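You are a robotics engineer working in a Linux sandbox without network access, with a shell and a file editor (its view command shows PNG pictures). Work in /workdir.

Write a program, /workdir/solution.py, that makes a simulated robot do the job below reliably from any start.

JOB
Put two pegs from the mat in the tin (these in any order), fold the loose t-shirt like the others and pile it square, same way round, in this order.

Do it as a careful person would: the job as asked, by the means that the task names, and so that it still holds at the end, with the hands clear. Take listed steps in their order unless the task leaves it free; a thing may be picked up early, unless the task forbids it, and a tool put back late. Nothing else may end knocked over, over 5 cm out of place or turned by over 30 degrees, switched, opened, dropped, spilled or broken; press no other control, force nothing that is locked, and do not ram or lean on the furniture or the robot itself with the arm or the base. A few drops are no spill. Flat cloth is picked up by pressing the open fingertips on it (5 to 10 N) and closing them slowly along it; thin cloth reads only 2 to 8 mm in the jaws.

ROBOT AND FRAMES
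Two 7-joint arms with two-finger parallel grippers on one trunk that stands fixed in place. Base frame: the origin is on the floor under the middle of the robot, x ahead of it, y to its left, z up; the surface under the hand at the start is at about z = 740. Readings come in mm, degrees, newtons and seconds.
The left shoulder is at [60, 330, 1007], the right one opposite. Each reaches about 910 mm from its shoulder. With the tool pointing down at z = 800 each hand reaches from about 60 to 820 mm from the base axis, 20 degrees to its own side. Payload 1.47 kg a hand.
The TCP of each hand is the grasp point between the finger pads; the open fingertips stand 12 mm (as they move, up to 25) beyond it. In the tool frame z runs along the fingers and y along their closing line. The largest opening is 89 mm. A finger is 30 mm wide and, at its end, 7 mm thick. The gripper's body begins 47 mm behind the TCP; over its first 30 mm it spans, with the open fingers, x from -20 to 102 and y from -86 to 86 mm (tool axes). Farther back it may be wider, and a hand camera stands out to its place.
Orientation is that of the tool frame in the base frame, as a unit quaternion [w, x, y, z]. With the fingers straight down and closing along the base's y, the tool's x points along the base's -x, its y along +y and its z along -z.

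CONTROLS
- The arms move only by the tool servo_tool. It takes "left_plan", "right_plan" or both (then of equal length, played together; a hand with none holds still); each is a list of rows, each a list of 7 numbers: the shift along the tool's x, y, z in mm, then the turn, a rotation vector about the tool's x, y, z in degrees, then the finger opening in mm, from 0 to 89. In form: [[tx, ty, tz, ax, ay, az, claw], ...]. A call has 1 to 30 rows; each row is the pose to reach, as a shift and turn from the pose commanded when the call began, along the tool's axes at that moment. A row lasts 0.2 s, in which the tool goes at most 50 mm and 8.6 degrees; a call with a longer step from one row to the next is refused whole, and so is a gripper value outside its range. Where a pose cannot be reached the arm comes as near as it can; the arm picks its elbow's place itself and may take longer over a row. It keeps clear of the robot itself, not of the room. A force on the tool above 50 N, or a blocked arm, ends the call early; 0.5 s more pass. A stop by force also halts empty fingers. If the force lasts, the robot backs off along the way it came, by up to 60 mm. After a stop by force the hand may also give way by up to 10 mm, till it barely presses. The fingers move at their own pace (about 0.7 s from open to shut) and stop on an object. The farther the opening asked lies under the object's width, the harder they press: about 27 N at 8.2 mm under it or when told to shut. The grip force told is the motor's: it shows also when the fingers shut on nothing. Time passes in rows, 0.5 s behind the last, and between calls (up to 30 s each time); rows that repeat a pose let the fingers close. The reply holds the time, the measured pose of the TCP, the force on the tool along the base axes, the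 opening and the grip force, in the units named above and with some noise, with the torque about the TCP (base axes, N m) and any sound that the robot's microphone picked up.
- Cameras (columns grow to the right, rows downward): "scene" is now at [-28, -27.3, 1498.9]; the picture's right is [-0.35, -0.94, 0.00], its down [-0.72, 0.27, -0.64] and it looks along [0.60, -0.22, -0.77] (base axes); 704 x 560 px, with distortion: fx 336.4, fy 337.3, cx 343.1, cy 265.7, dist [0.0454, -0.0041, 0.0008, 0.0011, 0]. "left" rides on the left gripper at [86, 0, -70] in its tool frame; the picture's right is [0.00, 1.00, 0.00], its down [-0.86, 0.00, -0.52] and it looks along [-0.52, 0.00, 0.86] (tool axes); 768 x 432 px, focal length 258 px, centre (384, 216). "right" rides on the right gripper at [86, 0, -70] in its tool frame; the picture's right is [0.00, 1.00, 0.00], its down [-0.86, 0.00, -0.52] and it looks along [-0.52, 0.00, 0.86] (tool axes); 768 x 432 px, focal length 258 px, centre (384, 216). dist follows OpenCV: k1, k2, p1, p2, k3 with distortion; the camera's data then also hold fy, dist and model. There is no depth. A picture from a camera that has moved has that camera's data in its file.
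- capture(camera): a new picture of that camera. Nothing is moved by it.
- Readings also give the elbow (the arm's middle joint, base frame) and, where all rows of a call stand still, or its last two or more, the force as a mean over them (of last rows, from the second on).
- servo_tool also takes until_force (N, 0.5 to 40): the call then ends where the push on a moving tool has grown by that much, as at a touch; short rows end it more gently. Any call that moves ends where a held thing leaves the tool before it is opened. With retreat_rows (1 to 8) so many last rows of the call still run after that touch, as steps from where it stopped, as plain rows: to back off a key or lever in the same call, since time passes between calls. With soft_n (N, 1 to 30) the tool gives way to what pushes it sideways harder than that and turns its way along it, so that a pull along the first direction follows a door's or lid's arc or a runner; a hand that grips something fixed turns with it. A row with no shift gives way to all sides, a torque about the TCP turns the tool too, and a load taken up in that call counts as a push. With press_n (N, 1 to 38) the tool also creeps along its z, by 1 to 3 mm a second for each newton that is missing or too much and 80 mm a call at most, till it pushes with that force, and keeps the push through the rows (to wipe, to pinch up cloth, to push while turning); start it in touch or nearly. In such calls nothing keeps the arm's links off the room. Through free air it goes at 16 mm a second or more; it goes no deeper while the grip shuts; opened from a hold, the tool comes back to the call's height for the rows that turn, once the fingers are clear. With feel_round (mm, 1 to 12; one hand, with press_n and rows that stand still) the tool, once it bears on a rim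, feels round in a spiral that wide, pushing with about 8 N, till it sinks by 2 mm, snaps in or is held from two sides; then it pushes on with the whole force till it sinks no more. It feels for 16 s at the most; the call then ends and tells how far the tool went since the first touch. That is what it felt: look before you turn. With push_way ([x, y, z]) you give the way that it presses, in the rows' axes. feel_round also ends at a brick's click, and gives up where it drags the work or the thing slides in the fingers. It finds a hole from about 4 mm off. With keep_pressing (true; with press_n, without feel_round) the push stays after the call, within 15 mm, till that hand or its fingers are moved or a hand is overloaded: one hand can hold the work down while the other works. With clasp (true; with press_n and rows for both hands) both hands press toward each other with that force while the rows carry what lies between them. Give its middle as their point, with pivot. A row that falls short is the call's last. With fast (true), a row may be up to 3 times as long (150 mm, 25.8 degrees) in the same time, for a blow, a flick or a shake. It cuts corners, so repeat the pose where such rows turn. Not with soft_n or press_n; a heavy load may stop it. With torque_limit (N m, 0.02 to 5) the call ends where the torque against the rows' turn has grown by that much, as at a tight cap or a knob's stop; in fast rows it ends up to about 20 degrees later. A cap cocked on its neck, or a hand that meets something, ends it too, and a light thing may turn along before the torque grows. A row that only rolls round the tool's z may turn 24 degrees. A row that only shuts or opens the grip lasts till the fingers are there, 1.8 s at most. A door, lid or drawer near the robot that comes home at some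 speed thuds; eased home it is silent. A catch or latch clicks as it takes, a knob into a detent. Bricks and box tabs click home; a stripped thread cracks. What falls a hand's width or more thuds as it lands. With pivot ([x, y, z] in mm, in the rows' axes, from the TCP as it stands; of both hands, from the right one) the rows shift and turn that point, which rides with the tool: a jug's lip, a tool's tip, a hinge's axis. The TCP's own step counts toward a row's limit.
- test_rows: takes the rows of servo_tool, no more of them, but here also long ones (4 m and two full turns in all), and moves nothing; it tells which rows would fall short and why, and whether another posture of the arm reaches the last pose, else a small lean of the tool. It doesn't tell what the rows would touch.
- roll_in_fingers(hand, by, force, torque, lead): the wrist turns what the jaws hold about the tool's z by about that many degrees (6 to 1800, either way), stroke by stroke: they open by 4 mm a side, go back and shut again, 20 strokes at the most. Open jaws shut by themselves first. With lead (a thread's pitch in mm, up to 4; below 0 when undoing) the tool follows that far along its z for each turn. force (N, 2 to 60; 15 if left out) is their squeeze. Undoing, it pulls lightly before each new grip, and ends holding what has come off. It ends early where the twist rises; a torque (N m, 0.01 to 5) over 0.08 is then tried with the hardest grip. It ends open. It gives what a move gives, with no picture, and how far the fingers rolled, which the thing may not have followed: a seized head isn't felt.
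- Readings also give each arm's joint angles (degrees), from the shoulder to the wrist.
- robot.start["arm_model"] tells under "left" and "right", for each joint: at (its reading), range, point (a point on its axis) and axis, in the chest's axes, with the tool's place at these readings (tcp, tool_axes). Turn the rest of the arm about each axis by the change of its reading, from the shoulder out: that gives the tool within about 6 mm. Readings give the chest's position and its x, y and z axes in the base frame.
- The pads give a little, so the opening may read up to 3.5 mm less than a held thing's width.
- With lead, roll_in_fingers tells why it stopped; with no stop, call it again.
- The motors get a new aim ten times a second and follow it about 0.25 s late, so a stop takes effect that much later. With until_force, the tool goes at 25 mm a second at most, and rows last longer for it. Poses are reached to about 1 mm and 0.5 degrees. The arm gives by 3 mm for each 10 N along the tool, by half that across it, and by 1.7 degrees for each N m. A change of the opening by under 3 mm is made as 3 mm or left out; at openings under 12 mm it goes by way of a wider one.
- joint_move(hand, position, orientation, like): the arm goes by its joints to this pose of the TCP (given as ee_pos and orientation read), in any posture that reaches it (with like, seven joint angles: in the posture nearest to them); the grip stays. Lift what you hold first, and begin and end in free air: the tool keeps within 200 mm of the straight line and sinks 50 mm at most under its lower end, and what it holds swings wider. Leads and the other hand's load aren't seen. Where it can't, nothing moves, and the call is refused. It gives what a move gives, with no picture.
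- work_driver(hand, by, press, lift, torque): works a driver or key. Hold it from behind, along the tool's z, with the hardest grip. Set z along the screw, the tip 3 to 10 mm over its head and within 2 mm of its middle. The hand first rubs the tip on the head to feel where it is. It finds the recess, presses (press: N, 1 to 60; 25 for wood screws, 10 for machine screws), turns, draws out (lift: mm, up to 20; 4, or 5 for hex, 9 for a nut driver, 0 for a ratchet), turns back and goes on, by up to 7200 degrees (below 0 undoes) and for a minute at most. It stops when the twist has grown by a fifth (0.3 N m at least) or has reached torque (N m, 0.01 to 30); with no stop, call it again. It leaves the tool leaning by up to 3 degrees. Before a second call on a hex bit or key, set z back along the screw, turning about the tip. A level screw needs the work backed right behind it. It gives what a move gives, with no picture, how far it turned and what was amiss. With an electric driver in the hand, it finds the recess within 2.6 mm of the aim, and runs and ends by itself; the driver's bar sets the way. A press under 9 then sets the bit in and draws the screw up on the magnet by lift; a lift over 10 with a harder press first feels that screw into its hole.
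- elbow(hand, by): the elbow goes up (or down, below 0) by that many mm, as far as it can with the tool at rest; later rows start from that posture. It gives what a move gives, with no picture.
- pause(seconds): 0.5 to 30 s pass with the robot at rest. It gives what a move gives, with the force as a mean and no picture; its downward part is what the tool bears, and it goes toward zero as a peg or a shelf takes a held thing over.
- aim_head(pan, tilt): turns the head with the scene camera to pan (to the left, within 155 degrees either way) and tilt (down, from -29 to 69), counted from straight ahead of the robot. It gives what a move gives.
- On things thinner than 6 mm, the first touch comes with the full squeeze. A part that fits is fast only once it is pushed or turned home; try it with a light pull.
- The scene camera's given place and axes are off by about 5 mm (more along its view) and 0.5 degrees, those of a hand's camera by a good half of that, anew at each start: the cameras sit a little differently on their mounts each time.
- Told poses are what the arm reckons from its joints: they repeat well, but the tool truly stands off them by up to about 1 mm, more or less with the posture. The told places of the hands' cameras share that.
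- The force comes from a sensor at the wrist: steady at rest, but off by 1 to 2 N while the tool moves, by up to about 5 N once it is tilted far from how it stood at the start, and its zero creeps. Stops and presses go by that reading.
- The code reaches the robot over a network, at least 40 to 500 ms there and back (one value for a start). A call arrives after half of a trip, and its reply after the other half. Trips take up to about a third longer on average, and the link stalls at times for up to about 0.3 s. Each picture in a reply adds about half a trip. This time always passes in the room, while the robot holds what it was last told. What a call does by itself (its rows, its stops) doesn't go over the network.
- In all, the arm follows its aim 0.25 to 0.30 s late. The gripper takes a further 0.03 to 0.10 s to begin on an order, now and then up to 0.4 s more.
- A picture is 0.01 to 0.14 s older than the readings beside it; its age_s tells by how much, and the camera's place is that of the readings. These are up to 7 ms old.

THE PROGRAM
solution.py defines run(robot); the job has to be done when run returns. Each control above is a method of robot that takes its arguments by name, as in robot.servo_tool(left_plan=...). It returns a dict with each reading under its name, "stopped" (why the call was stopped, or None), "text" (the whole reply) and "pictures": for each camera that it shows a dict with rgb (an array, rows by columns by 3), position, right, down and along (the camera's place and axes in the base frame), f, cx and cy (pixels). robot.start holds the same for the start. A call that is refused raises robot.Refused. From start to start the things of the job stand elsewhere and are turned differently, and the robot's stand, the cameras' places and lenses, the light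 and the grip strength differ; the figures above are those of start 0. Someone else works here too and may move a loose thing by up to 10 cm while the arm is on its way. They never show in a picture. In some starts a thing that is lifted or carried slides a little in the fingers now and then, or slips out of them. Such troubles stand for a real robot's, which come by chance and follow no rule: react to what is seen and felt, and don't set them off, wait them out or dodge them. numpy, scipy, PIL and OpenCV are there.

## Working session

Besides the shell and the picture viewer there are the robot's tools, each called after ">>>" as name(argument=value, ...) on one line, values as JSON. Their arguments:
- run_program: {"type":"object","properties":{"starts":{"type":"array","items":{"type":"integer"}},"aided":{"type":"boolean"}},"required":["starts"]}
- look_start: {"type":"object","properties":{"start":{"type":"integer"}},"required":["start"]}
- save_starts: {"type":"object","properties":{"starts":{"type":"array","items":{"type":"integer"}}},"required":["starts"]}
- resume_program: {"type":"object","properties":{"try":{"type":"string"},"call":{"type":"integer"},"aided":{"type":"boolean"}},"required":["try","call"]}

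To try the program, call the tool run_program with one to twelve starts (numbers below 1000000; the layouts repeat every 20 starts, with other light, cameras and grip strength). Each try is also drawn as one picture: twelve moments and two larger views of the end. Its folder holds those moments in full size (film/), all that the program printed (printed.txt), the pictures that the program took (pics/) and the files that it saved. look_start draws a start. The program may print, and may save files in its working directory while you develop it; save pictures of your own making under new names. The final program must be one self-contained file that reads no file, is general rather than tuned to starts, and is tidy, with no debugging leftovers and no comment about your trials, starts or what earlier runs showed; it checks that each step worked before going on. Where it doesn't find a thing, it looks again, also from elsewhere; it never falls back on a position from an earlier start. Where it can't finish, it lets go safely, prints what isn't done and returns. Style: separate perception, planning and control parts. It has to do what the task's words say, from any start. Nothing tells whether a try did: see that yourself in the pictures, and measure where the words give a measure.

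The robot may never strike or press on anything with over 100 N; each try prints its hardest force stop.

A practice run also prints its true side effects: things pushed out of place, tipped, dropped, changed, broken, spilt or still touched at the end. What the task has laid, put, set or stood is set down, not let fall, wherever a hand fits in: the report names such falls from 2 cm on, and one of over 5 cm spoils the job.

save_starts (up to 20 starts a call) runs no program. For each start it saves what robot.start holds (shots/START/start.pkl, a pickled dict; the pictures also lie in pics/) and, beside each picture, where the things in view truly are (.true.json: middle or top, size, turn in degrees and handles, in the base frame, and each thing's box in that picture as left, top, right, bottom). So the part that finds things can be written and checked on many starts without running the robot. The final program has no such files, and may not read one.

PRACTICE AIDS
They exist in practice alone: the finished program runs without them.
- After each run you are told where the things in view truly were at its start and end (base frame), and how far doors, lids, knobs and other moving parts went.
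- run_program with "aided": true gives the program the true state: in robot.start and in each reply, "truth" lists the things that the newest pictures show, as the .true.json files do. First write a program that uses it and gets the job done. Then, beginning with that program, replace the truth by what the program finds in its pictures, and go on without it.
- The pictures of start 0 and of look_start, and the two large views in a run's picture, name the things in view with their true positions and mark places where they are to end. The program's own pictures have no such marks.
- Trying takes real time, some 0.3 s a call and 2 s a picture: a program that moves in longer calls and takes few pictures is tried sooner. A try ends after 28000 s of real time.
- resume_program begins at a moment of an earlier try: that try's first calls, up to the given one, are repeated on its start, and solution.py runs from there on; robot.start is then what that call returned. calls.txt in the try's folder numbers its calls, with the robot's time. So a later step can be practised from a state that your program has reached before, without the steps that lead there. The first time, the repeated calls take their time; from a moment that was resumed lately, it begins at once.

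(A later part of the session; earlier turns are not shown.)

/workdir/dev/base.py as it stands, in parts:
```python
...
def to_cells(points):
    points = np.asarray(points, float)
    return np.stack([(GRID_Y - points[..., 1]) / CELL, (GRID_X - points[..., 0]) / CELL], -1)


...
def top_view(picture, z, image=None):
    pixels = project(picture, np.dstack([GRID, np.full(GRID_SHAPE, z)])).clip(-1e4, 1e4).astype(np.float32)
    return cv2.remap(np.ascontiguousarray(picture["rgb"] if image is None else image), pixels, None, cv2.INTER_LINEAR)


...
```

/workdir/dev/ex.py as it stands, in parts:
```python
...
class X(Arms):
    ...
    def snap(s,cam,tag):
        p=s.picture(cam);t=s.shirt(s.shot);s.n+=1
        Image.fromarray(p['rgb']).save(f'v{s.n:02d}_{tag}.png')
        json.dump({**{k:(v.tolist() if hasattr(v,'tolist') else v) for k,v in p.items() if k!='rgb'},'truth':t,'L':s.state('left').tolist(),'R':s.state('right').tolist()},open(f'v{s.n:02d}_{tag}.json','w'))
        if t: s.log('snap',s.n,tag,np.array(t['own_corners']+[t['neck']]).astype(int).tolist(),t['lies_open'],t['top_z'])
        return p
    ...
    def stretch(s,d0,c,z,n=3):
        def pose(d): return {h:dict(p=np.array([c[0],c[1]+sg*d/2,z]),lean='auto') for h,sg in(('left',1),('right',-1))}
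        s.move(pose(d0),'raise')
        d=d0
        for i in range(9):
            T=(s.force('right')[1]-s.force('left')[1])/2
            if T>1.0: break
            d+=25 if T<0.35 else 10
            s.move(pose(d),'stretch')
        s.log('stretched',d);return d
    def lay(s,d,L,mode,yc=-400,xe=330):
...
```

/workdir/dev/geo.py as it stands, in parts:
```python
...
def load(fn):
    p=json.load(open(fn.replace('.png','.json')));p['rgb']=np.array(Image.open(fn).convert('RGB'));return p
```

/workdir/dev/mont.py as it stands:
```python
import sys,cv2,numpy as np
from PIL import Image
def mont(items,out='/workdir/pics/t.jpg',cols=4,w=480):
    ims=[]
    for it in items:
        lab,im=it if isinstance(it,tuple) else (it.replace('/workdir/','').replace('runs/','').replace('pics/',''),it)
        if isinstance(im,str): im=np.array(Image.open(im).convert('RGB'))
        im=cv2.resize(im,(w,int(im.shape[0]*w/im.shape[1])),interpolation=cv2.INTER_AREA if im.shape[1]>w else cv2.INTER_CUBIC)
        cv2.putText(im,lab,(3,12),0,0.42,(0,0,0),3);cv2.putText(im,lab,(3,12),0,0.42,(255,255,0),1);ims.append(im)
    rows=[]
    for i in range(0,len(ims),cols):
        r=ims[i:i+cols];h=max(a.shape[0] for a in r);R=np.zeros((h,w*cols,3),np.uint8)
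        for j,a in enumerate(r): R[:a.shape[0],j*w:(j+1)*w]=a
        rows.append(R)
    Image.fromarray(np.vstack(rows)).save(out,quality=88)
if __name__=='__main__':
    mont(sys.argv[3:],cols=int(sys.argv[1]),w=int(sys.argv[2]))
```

```bash
. /workdir/env.sh; for s in 1 11; do grep -h 'snap 10\|snap 11\|snap 9' runs/005_start$s/log.txt; done; python3 - <<'E'
import re,glob
for s in (1,3,4,5,6,9,10,11):
    L=open(f'runs/005_start{s}/log.txt').read().split('\n');o=[]
    for i,l in enumerate(L):
        if '] pinch' in l:
            t=lambda l:float(re.match(r'\[\d+\|([\d.]+)',l).group(1))
            z=lambda l:re.search(r' [lr] \[(.*?)\]',l).group(1).split(', ')
            o.append(f"{l.split()[2]} {t(l)-t(L[i-1]):.1f}s dz{int(z(l)[2])-int(z(L[i-1])[2])} g{re.search(r'gap (\S+)',l).group(1)}")
    print(s,o,[l.split()[-1] for l in L if 'stretched ' in l and 'arm' not in l])
from base import *
from geo import load
from mont import mont
it=[]
for f in ('8/v07_pair','10/v07_pair','8/v09_sleeves','10/v09_sleeves'):
    p=load(f'runs/005_start{f}.png');t=top_view(p,747)[130:370,200:510]
    t=cv2.resize(t,None,fx=3,fy=3,interpolation=cv2.INTER_CUBIC)
    t=np.clip((t.astype(float)-20)*1.7,0,255).astype(np.uint8)
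    for x in range(300,750,50):
        for y in range(-700,-99,50):
            u,v=((to_cells([x,y])-[200,130])*3+1).astype(int);cv2.circle(t,(u,v),1,(255,255,255),-1)
            if y==-700: cv2.putText(t,str(x),(u-30,v),0,0.4,(0,0,255),1)
            if x==700: cv2.putText(t,str(y),(u-15,v-10),0,0.4,(0,0,255),1)
    it.append((f,t));print(f,p['truth']['own_corners'],p['truth']['neck'])
mont(it,cols=2,w=930)
E
```

```text
[1294|110.5] snap 9 sleeves [[609, -418, 742], [550, -116, 761], [311, -169, 753], [328, -603, 745], [461, -364, 746]] 0.6 784.0
[1568|140.6] snap 10 hem [[479, -549, 1188], [477, -231, 1189], [476, -228, 808], [472, -540, 867], [423, -444, 756]] 0.18 1210.0
[1624|148.6] snap 11 hem [[364, -553, 758], [352, -253, 748], [592, -260, 741], [606, -594, 748], [442, -432, 742]] 0.54 781.0
[1411|108.9] snap 9 sleeves [[616, -554, 744], [545, -242, 742], [319, -179, 745], [343, -629, 759], [467, -381, 748]] 0.61 791.0
[1710|143.1] snap 10 hem [[462, -551, 1195], [462, -217, 1129], [418, -166, 872], [439, -542, 839], [449, -315, 783]] 0.13 1207.0
[1763|152.4] snap 11 hem [[340, -559, 758], [393, -229, 756], [581, -218, 743], [596, -521, 741], [538, -308, 742]] 0.59 785.0
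1 ['r 7.2s dz-5 g4.8', 'l 7.2s dz-8 g2.8', 'l 7.2s dz-5 g4.8', 'r 7.8s dz-4 g3.9', 'l 7.4s dz2 g2.3', 'r 7.8s dz-6 g3.9'] ['515', '420', '315']
3 ['r 7.2s dz-5 g5.2', 'l 7.2s dz-7 g4.0', 'l 7.4s dz-5 g4.8', 'r 7.4s dz-5 g6.8', 'l 0.8s dz-1 g39.6', 'r 2.6s dz-4 g22.0'] ['515', '625', '465']
4 ['r 7.6s dz-5 g7.6', 'l 7.6s dz-4 g5.9', 'l 0.9s dz0 g40.3', 'r 8.3s dz-4 g6.7', 'l 0.9s dz-2 g40.0', 'r 2.7s dz5 g7.3'] ['400', '625', '465']
5 ['r 3.0s dz-6 g4.3', 'l 15.4s dz-10 g4.1', 'l 7.3s dz-6 g4.9', 'r 7.5s dz-3 g7.5', 'l 0.9s dz0 g39.7', 'r 7.2s dz2 g6.4'] ['485', '425', '465']
6 ['r 3.8s dz-7 g4.0', 'l 7.3s dz-6 g7.9', 'l 3.4s dz-6 g4.0', 'r 3.4s dz0 g3.3', 'l 1.0s dz0 g39.9', 'r 7.6s dz-5 g6.9'] ['400', '435', '465']
9 ['r 7.4s dz-2 g8.4', 'l 3.1s dz-4 g4.4', 'l 7.3s dz-5 g4.8', 'r 2.4s dz2 g8.0', 'l 0.8s dz-1 g40.4', 'r 7.6s dz1 g6.0'] ['400', '450', '465']
10 ['r 7.6s dz-5 g4.4', 'l 8.1s dz-4 g4.8', 'l 11.6s dz-7 g4.4', 'r 7.3s dz-2 g4.1', 'l 12.7s dz-9 g4.1', 'r 7.8s dz0 g0.0'] ['495', '440', '450']
11 ['r 7.4s dz-5 g4.5', 'l 7.6s dz-7 g4.5', 'l 4.2s dz-8 g3.2', 'r 7.4s dz-2 g6.0', 'l 7.8s dz-7 g2.8', 'r 7.4s dz-4 g4.5'] ['485', '400', '320']
8/v07_pair [[342.0, -654.0, 741.0], [497.0, -481.0, 756.0], [310.0, -141.0, 749.0], [661.0, -514.0, 741.0]] [555.0, -261.0, 742.0]
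10/v07_pair [[542.0, -380.0, 765.0], [335.0, -145.0, 758.0], [647.0, -300.0, 746.0], [327.0, -632.0, 766.0]] [560.0, -562.0, 742.0]
8/v09_sleeves [[631.0, -610.0, 742.0], [671.0, -278.0, 752.0], [326.0, -140.0, 754.0], [326.0, -664.0, 757.0]] [404.0, -396.0, 746.0]
10/v09_sleeves [[614.0, -615.0, 753.0], [657.0, -277.0, 745.0], [307.0, -165.0, 759.0], [345.0, -637.0, 756.0]] [447.0, -392.0, 746.0]
```

View /workdir/pics/t.jpg

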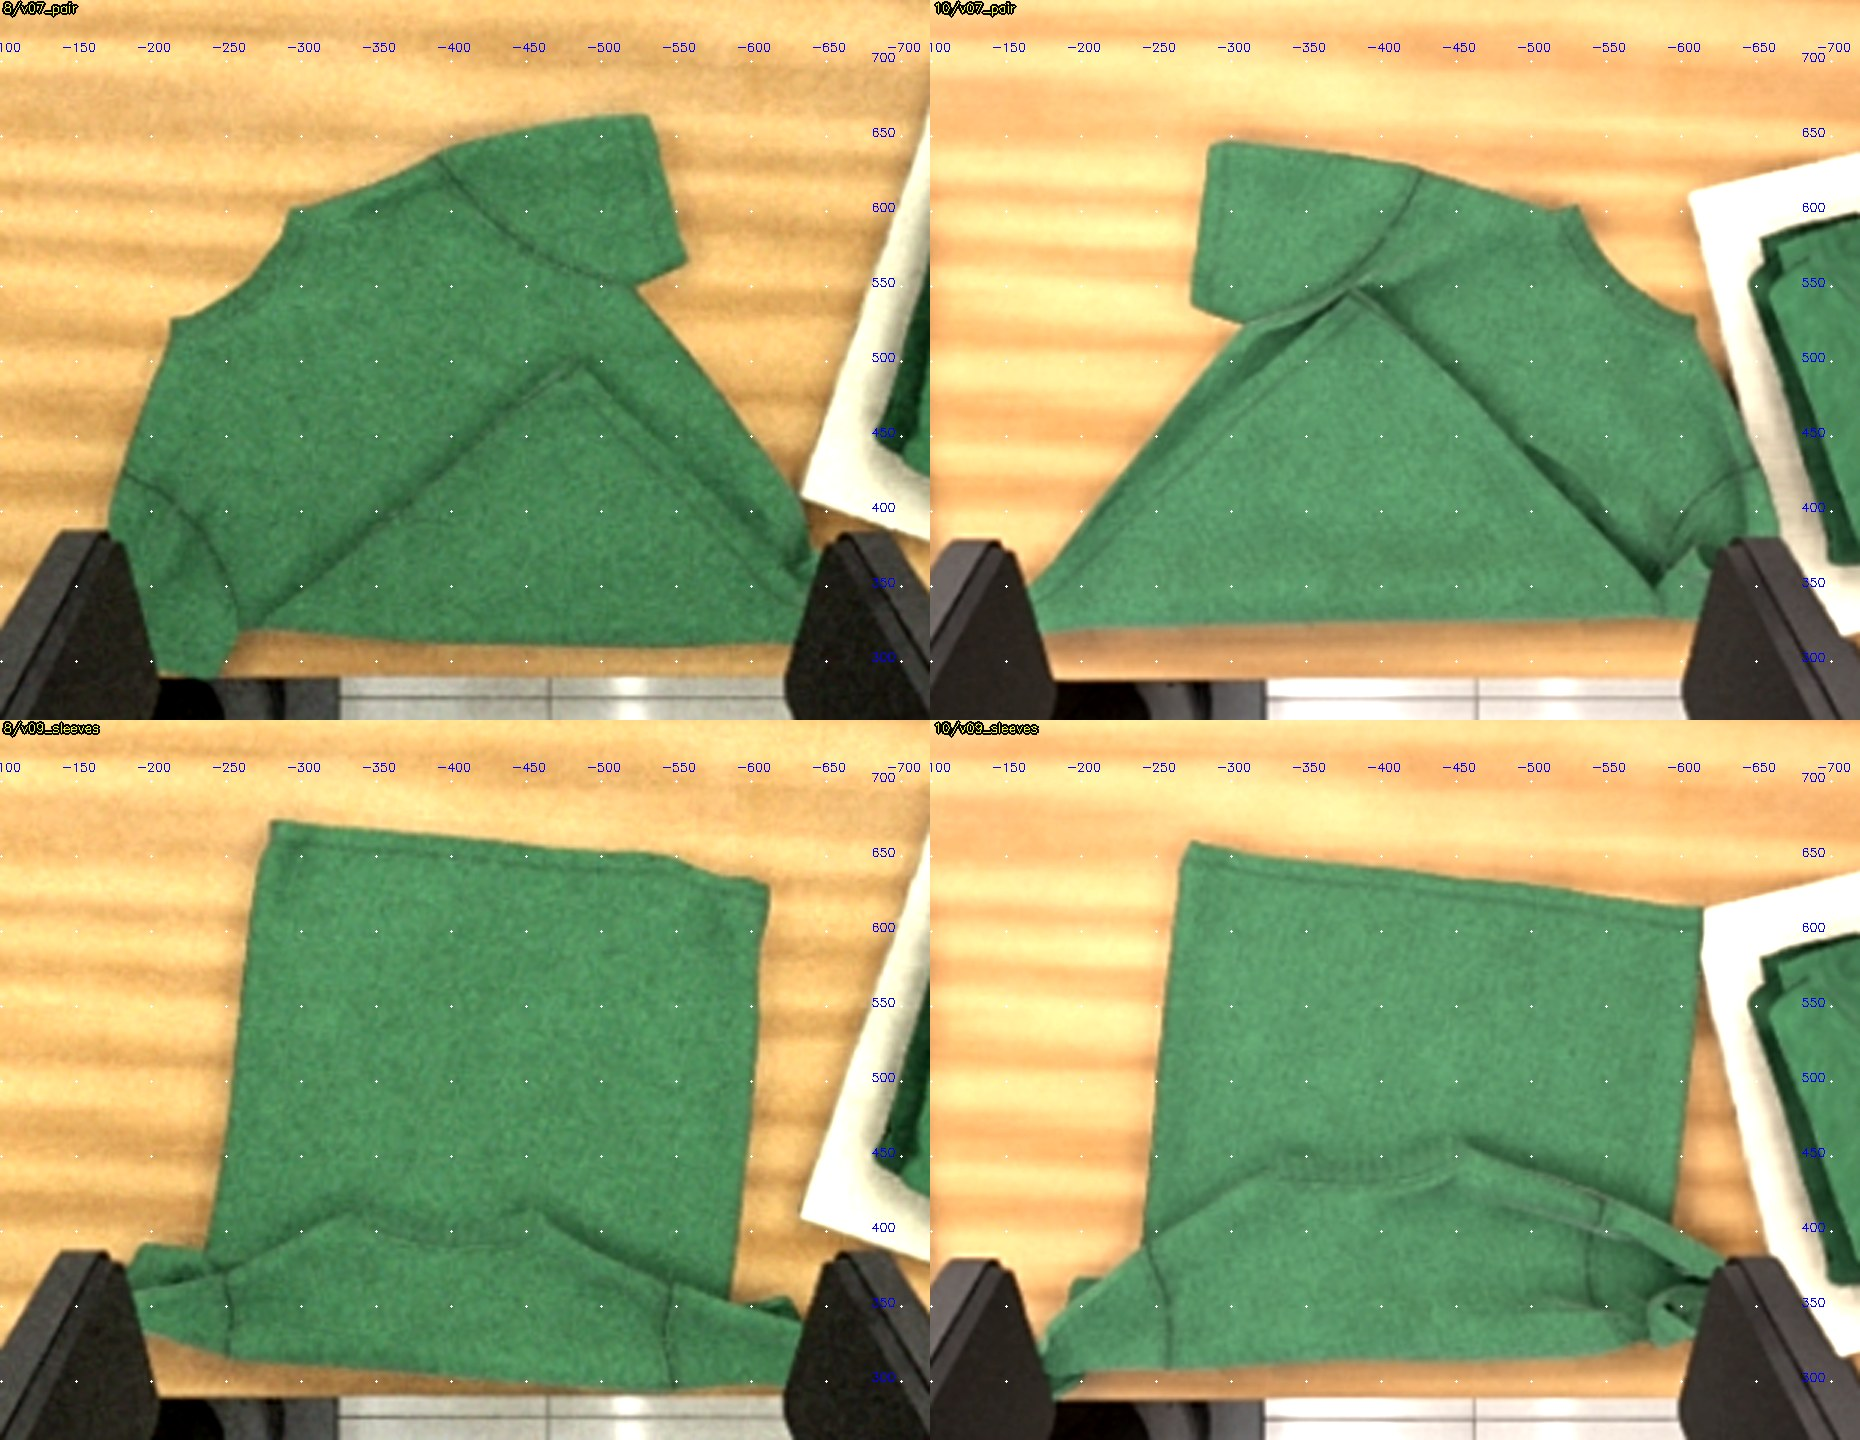

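```bash
. /workdir/env.sh
python3 - <<'E'
import json,glob
seen=set()
for f in sorted(glob.glob('shots/*/pics/*.true.json')):
    for t in json.load(open(f))['things']:
        if ('folded' in t['name'] or 'board' in t['name']) and f.split('/')[1] in('9','11'):
            t.pop('box',0);k=json.dumps(t)
            if k not in seen: seen.add(k);print(k)
from base import *
from geo import load
from mont import mont
it=[]
for s in (0,4):
    p=load(f'runs/005_start{s}/v01_heap.png');t=top_view(p,748)[160:330,250:430];it.append((str(s),np.clip(t*1.5,0,255).astype(np.uint8)))
p=load('runs/005_start11/v01_heap.png');t=top_view(p,790)[150:330,450:640];it.append(('pile',t))
mont(it,cols=3,w=540)
E
```

```text
{"name": "folded green t-shirt", "centre": [508.0, -796.0, 779.0], "size": [215.0, 244.0, 21.0], "yaw": -71.0, "tilt": 0, "foot_top_z": [769.0, 789.0]}
{"name": "folded green t-shirt", "centre": [517.0, -783.0, 758.0], "size": [215.0, 244.0, 21.0], "yaw": -74.0, "tilt": 0, "foot_top_z": [746.0, 770.0]}
{"name": "cream linen board", "centre": [512.0, -792.0, 744.0], "size": [250.0, 310.0, 8.0], "yaw": -72.0, "tilt": 0, "foot_top_z": [740.0, 748.0]}
{"name": "folded green t-shirt", "centre": [488.0, -767.0, 779.0], "size": [215.0, 244.0, 21.0], "yaw": -95.0, "tilt": 0, "foot_top_z": [769.0, 789.0]}
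{"name": "folded green t-shirt", "centre": [497.0, -768.0, 758.0], "size": [215.0, 244.0, 21.0], "yaw": -97.0, "tilt": 0, "foot_top_z": [746.0, 770.0]}
{"name": "cream linen board", "centre": [493.0, -765.0, 744.0], "size": [250.0, 310.0, 8.0], "yaw": -96.0, "tilt": 0, "foot_top_z": [740.0, 748.0]}
```

View /workdir/pics/t.jpg

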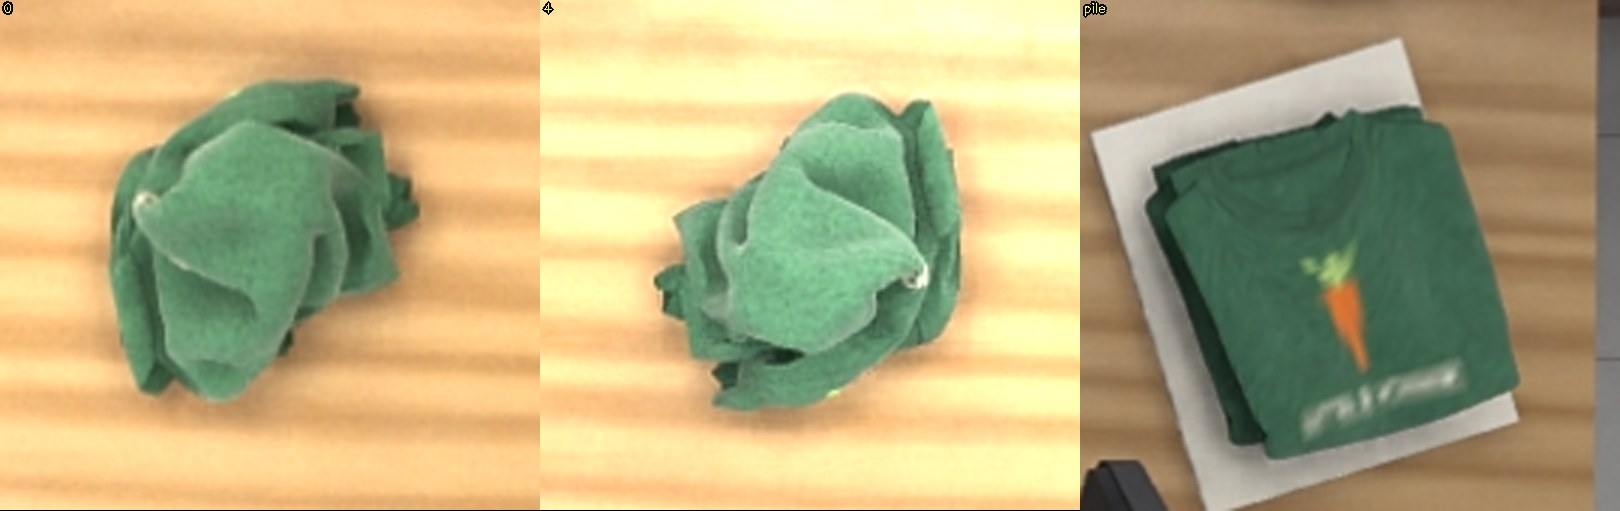

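```bash
. /workdir/env.sh; ls -la . dev runs; cat dev/base.py
```

```text
.:
total 48
drwxr-xr-x  9 agent agent 4096 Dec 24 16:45 .
drwxr-xr-x 22 root  root  4096 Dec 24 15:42 ..
drwxr-xr-x  3 agent agent 4096 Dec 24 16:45 dev
-rw-r--r--  1 agent agent   64 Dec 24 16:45 env.sh
drwxr-xr-x  2 agent agent 4096 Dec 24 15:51 pics
drwxr-xr-x 28 agent agent 4096 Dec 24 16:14 runs
drwxr-xr-x 22 agent agent 4096 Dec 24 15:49 shots
-rw-r--r--  1 agent agent  104 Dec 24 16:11 solution.py
drwxr-xr-x  2 agent agent 4096 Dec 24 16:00 stamps
drwxr-xr-x  3 agent agent 4096 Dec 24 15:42 start0
drwxr-xr-x  3 agent agent 4096 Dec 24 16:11 tmp

dev:
total 48
drwxr-xr-x 3 agent agent 4096 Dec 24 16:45 .
drwxr-xr-x 9 agent agent 4096 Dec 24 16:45 ..
drwxr-xr-x 2 agent agent 4096 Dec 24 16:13 __pycache__
-rw-r--r-- 1 agent agent 8055 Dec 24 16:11 base.py
-rw-r--r-- 1 agent agent 7281 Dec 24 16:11 ex.py
-rw-r--r-- 1 agent agent 1882 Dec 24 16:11 fake.py
-rw-r--r-- 1 agent agent 1588 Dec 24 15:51 geo.py
-rw-r--r-- 1 agent agent 4059 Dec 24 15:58 lib.py
-rw-r--r-- 1 agent agent  941 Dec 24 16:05 mont.py
-rw-r--r-- 1 agent agent  663 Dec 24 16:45 tops.py

runs:
total 112
drwxr-xr-x 28 agent agent 4096 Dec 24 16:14 .
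drwxr-xr-x  9 agent agent 4096 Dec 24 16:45 ..
drwxr-xr-x  3 agent agent 4096 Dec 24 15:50 002_start1
drwxr-xr-x  4 agent agent 4096 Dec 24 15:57 003_start0
drwxr-xr-x  4 agent agent 4096 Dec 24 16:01 004_start0
drwxr-xr-x  4 agent agent 4096 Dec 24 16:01 004_start1
drwxr-xr-x  4 agent agent 4096 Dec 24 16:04 004_start10
drwxr-xr-x  4 agent agent 4096 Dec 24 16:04 004_start11
drwxr-xr-x  4 agent agent 4096 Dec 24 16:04 004_start12
drwxr-xr-x  4 agent agent 4096 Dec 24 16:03 004_start16
drwxr-xr-x  4 agent agent 4096 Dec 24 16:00 004_start17
drwxr-xr-x  4 agent agent 4096 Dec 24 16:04 004_start19
drwxr-xr-x  4 agent agent 4096 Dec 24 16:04 004_start2
drwxr-xr-x  4 agent agent 4096 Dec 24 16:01 004_start3
drwxr-xr-x  4 agent agent 4096 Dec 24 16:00 004_start4
drwxr-xr-x  4 agent agent 4096 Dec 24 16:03 004_start5
drwxr-xr-x  4 agent agent 4096 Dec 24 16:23 005_start0
drwxr-xr-x  4 agent agent 4096 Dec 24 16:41 005_start1
drwxr-xr-x  4 agent agent 4096 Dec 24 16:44 005_start10
drwxr-xr-x  4 agent agent 4096 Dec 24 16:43 005_start11
drwxr-xr-x  4 agent agent 4096 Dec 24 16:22 005_start2
drwxr-xr-x  4 agent agent 4096 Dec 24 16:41 005_start3
drwxr-xr-x  4 agent agent 4096 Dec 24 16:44 005_start4
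drwxr-xr-x  4 agent agent 4096 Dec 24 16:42 005_start5
drwxr-xr-x  4 agent agent 4096 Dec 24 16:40 005_start6
drwxr-xr-x  4 agent agent 4096 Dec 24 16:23 005_start7
drwxr-xr-x  4 agent agent 4096 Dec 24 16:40 005_start8
drwxr-xr-x  4 agent agent 4096 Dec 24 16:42 005_start9
import math
import cv2
import numpy as np
from scipy import ndimage
from scipy.spatial.transform import Rotation

HANDS = ("left", "right")
TABLE_Z = 740.0
SHOULDER = {"left": np.array([60.0, 330.0, 1007.0]), "right": np.array([60.0, -330.0, 1007.0])}
TOOL_DOWN = np.diag([1.0, -1.0, -1.0])


def unit(v):
    v = np.asarray(v, float)
    return v / max(np.linalg.norm(v), 1e-9)


def way(angle):
    return np.array([math.cos(math.radians(angle)), math.sin(math.radians(angle))])


def heading(v):
    return math.degrees(math.atan2(v[1], v[0]))


def wrap(angle, period=360.0):
    return (angle + period / 2) % period - period / 2


def across(v):
    return np.array([-v[1], v[0]])


def at(xy, z):
    return np.array([xy[0], xy[1], z], float)


def lean_matrix(lean):
    return Rotation.from_rotvec([lean[1], -lean[0], 0.0], degrees=True).as_matrix()


def tool_matrix(yaw, lean):
    return lean_matrix(lean) @ Rotation.from_euler("z", yaw, degrees=True).as_matrix() @ TOOL_DOWN


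def tip_length(opening):
    return 25.0 - 13.0 * ((opening + 10.0) ** 2 - 100.0) / 9701.0


def wrist_distance(hand, point, lean):
    along = lean_matrix(lean) @ [0.0, 0.0, -1.0]
    d = point - 247.0 * along - SHOULDER[hand]
    axial = d @ along
    return math.hypot(np.linalg.norm(d - axial * along) - 76.0, axial)


def reach_lean(hand, point, limit=622.0):
    out = unit((point - SHOULDER[hand])[:2])
    leans = [a * out for a in range(0, 91, 3)]
    for lean in leans:
        if wrist_distance(hand, point, lean) <= limit:
            return lean
    return min(leans, key=lambda lean: wrist_distance(hand, point, lean))


def natural_yaw(hand, point):
    return heading(np.asarray(point[:2]) - SHOULDER[hand][:2])


def jaw_yaw(hand, point, closing, prefer=None):
    """Yaw at which the jaws close along the heading `closing`."""
    middle = natural_yaw(hand, point)
    first = middle + wrap(closing + 90.0 - middle, 180.0)
    if prefer is None:
        return first
    return min((y for y in (first - 180, first, first + 180) if abs(y - middle) < 140), key=lambda y: abs(y - prefer))


class Arms:
    def __init__(self, robot):
        self.robot = robot
        self.reply = robot.start
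        self.claw = {h: 89.0 if self.reply[h + "_grasp_force"] < 3 else 0.0 for h in HANDS}
        self.claw = {h: min(c, self.gap(h)) for h, c in self.claw.items()}

    def position(self, hand):
        return np.array(self.reply[hand + "_ee_pos"], float)

    def matrix(self, hand):
        w, x, y, z = self.reply[hand + "_orientation"]
        return Rotation.from_quat([x, y, z, w]).as_matrix()

    def gap(self, hand):
        return self.reply[hand + "_finger_gap"]

    def force(self, hand):
        return np.array(self.reply[hand + "_ft_force"], float)

    def state(self, hand):
        """x, y, z, yaw, lean x, lean y, opening."""
        m = self.matrix(hand)
        lean = unit(m[:2, 2]) * math.degrees(math.acos(np.clip(-m[2, 2], -1, 1)))
        yaw = heading((lean_matrix(lean).T @ m)[:, 0])
        roll = self.reply[hand + "_joint angles"][6]
        guess = natural_yaw(hand, self.position(hand)) + (roll if hand == "left" else -roll)
        return np.r_[self.position(hand), guess + wrap(yaw - guess), lean, self.claw[hand]]

    def _goal(self, hand, state, p=None, yaw=None, lean=None, claw=None, **_):
        goal = state.copy()
        if p is not None:
            goal[:3] = p
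        if yaw is not None:
            goal[3] = yaw
        if lean is not None:
            goal[4:6] = reach_lean(hand, goal[:3]) if isinstance(lean, str) else lean
        if claw is not None:
            goal[6] = claw
        return goal

    def move(self, legs, **options):
        """legs: list of {hand: goal, "step": mm a row, "rows": n}."""
        legs = legs if isinstance(legs, list) else [legs]
        hands = [h for h in HANDS if any(h in leg for leg in legs)]
        scale = 3.0 if options.get("fast") else 1.0
        now = {h: self.state(h) for h in hands}
        path = []
        for leg in legs:
            goal = {h: self._goal(h, now[h], **leg.get(h, {})) for h in hands}
            count = leg.get("rows", 1)
            for h in hands:
                d = goal[h] - now[h]
                turn = math.hypot(d[3], np.linalg.norm(d[4:6]))
                count = max(count, math.ceil(np.linalg.norm(d[:3]) / leg.get("step", 49.0 * scale) - 1e-6),
                            math.ceil(turn / (7.6 * scale)))
            path += [{h: now[h] + (goal[h] - now[h]) * (i + 1) / count for h in hands} for i in range(count)]
            now = goal
        for first in range(0, len(path), 28):
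            part = path[first:first + 28]
            self.reply = self.robot.servo_tool(**{h + "_plan": self._rows(h, [s[h] for s in part]) for h in hands}, **options)
            for h in hands:
                self.claw[h] = part[-1][h][6]
            if self.reply["stopped"]:
                break
        return self.reply

    def _rows(self, hand, states):
        origin, frame = self.position(hand), self.matrix(hand)
        rows = []
        for s in states:
            turn = Rotation.from_matrix(frame.T @ tool_matrix(s[3], s[4:6])).as_rotvec(degrees=True)
            rows.append([float(v) for v in (*(frame.T @ (s[:3] - origin)), *turn, np.clip(s[6], 0, 89))])
        return rows

    def swing_to(self, hand, point, yaw, lean):
        out = natural_yaw(hand, point)
        sign = -1.0 if hand == "left" else 1.0
        like = [sign * out, 0.0, 0.0, 100.0, 0.0, 70.0, sign * (out - yaw)]
        x, y, z, w = Rotation.from_matrix(tool_matrix(yaw, lean)).as_quat()
        self.reply = self.robot.joint_move(hand=hand, position=[float(v) for v in point],
                                           orientation=[float(v) for v in (w, x, y, z)], like=[float(v) for v in like])

    def picture(self, camera):
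        self.shot = self.robot.capture(camera=camera)
        return self.shot["pictures"][camera]


# ---- perception
GRID_X, GRID_Y, CELL = 1000.0, 300.0, 2.0
GRID_SHAPE = (430, 700)


def project(picture, points):
    d = np.asarray(points, float) - picture["position"]
    depth = np.maximum(d @ np.asarray(picture["along"]), 1e-3)
    x, y = d @ np.asarray(picture["right"]) / depth, d @ np.asarray(picture["down"]) / depth
    if "dist" in picture:
        k1, k2, p1, p2, k3 = picture["dist"]
        r2 = np.minimum(x * x + y * y, 4.0)
        k = 1 + k1 * r2 + k2 * r2 ** 2 + k3 * r2 ** 3
        x, y = x * k + 2 * p1 * x * y + p2 * (r2 + 2 * x * x), y * k + p1 * (r2 + 2 * y * y) + 2 * p2 * x * y
    return np.stack([x * picture["f"] + picture["cx"], y * picture.get("fy", picture["f"]) + picture["cy"]], -1)


def rays(picture, pixels):
    matrix = np.array([[picture["f"], 0, picture["cx"]], [0, picture.get("fy", picture["f"]), picture["cy"]], [0, 0, 1.0]])
    flat = cv2.undistortPoints(np.asarray(pixels, float).reshape(-1, 1, 2), matrix, np.asarray(picture.get("dist", np.zeros(5)), float))[:, 0]
    return flat[:, :1] * picture["right"] + flat[:, 1:] * picture["down"] + picture["along"]


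def to_world(cells):
    cells = np.asarray(cells, float)
    return np.stack([GRID_X - cells[..., 1] * CELL, GRID_Y - cells[..., 0] * CELL], -1)


def to_cells(points):
    points = np.asarray(points, float)
    return np.stack([(GRID_Y - points[..., 1]) / CELL, (GRID_X - points[..., 0]) / CELL], -1)


GRID = to_world(np.stack(np.meshgrid(np.arange(GRID_SHAPE[1]), np.arange(GRID_SHAPE[0])), -1))


def top_view(picture, z, image=None):
    pixels = project(picture, np.dstack([GRID, np.full(GRID_SHAPE, z)])).clip(-1e4, 1e4).astype(np.float32)
    return cv2.remap(np.ascontiguousarray(picture["rgb"] if image is None else image), pixels, None, cv2.INTER_LINEAR)


def green(rgb):
    r, g, b = np.moveaxis(cv2.GaussianBlur(rgb, (0, 0), 0.8).astype(np.float32), -1, 0)
    return (g > 1.16 * r + 2) & (g > 1.02 * b)


def largest(mask):
    labels, count = ndimage.label(mask)
    if not count:
        return mask
    return labels == 1 + np.argmax(np.bincount(labels.ravel())[1:])
```

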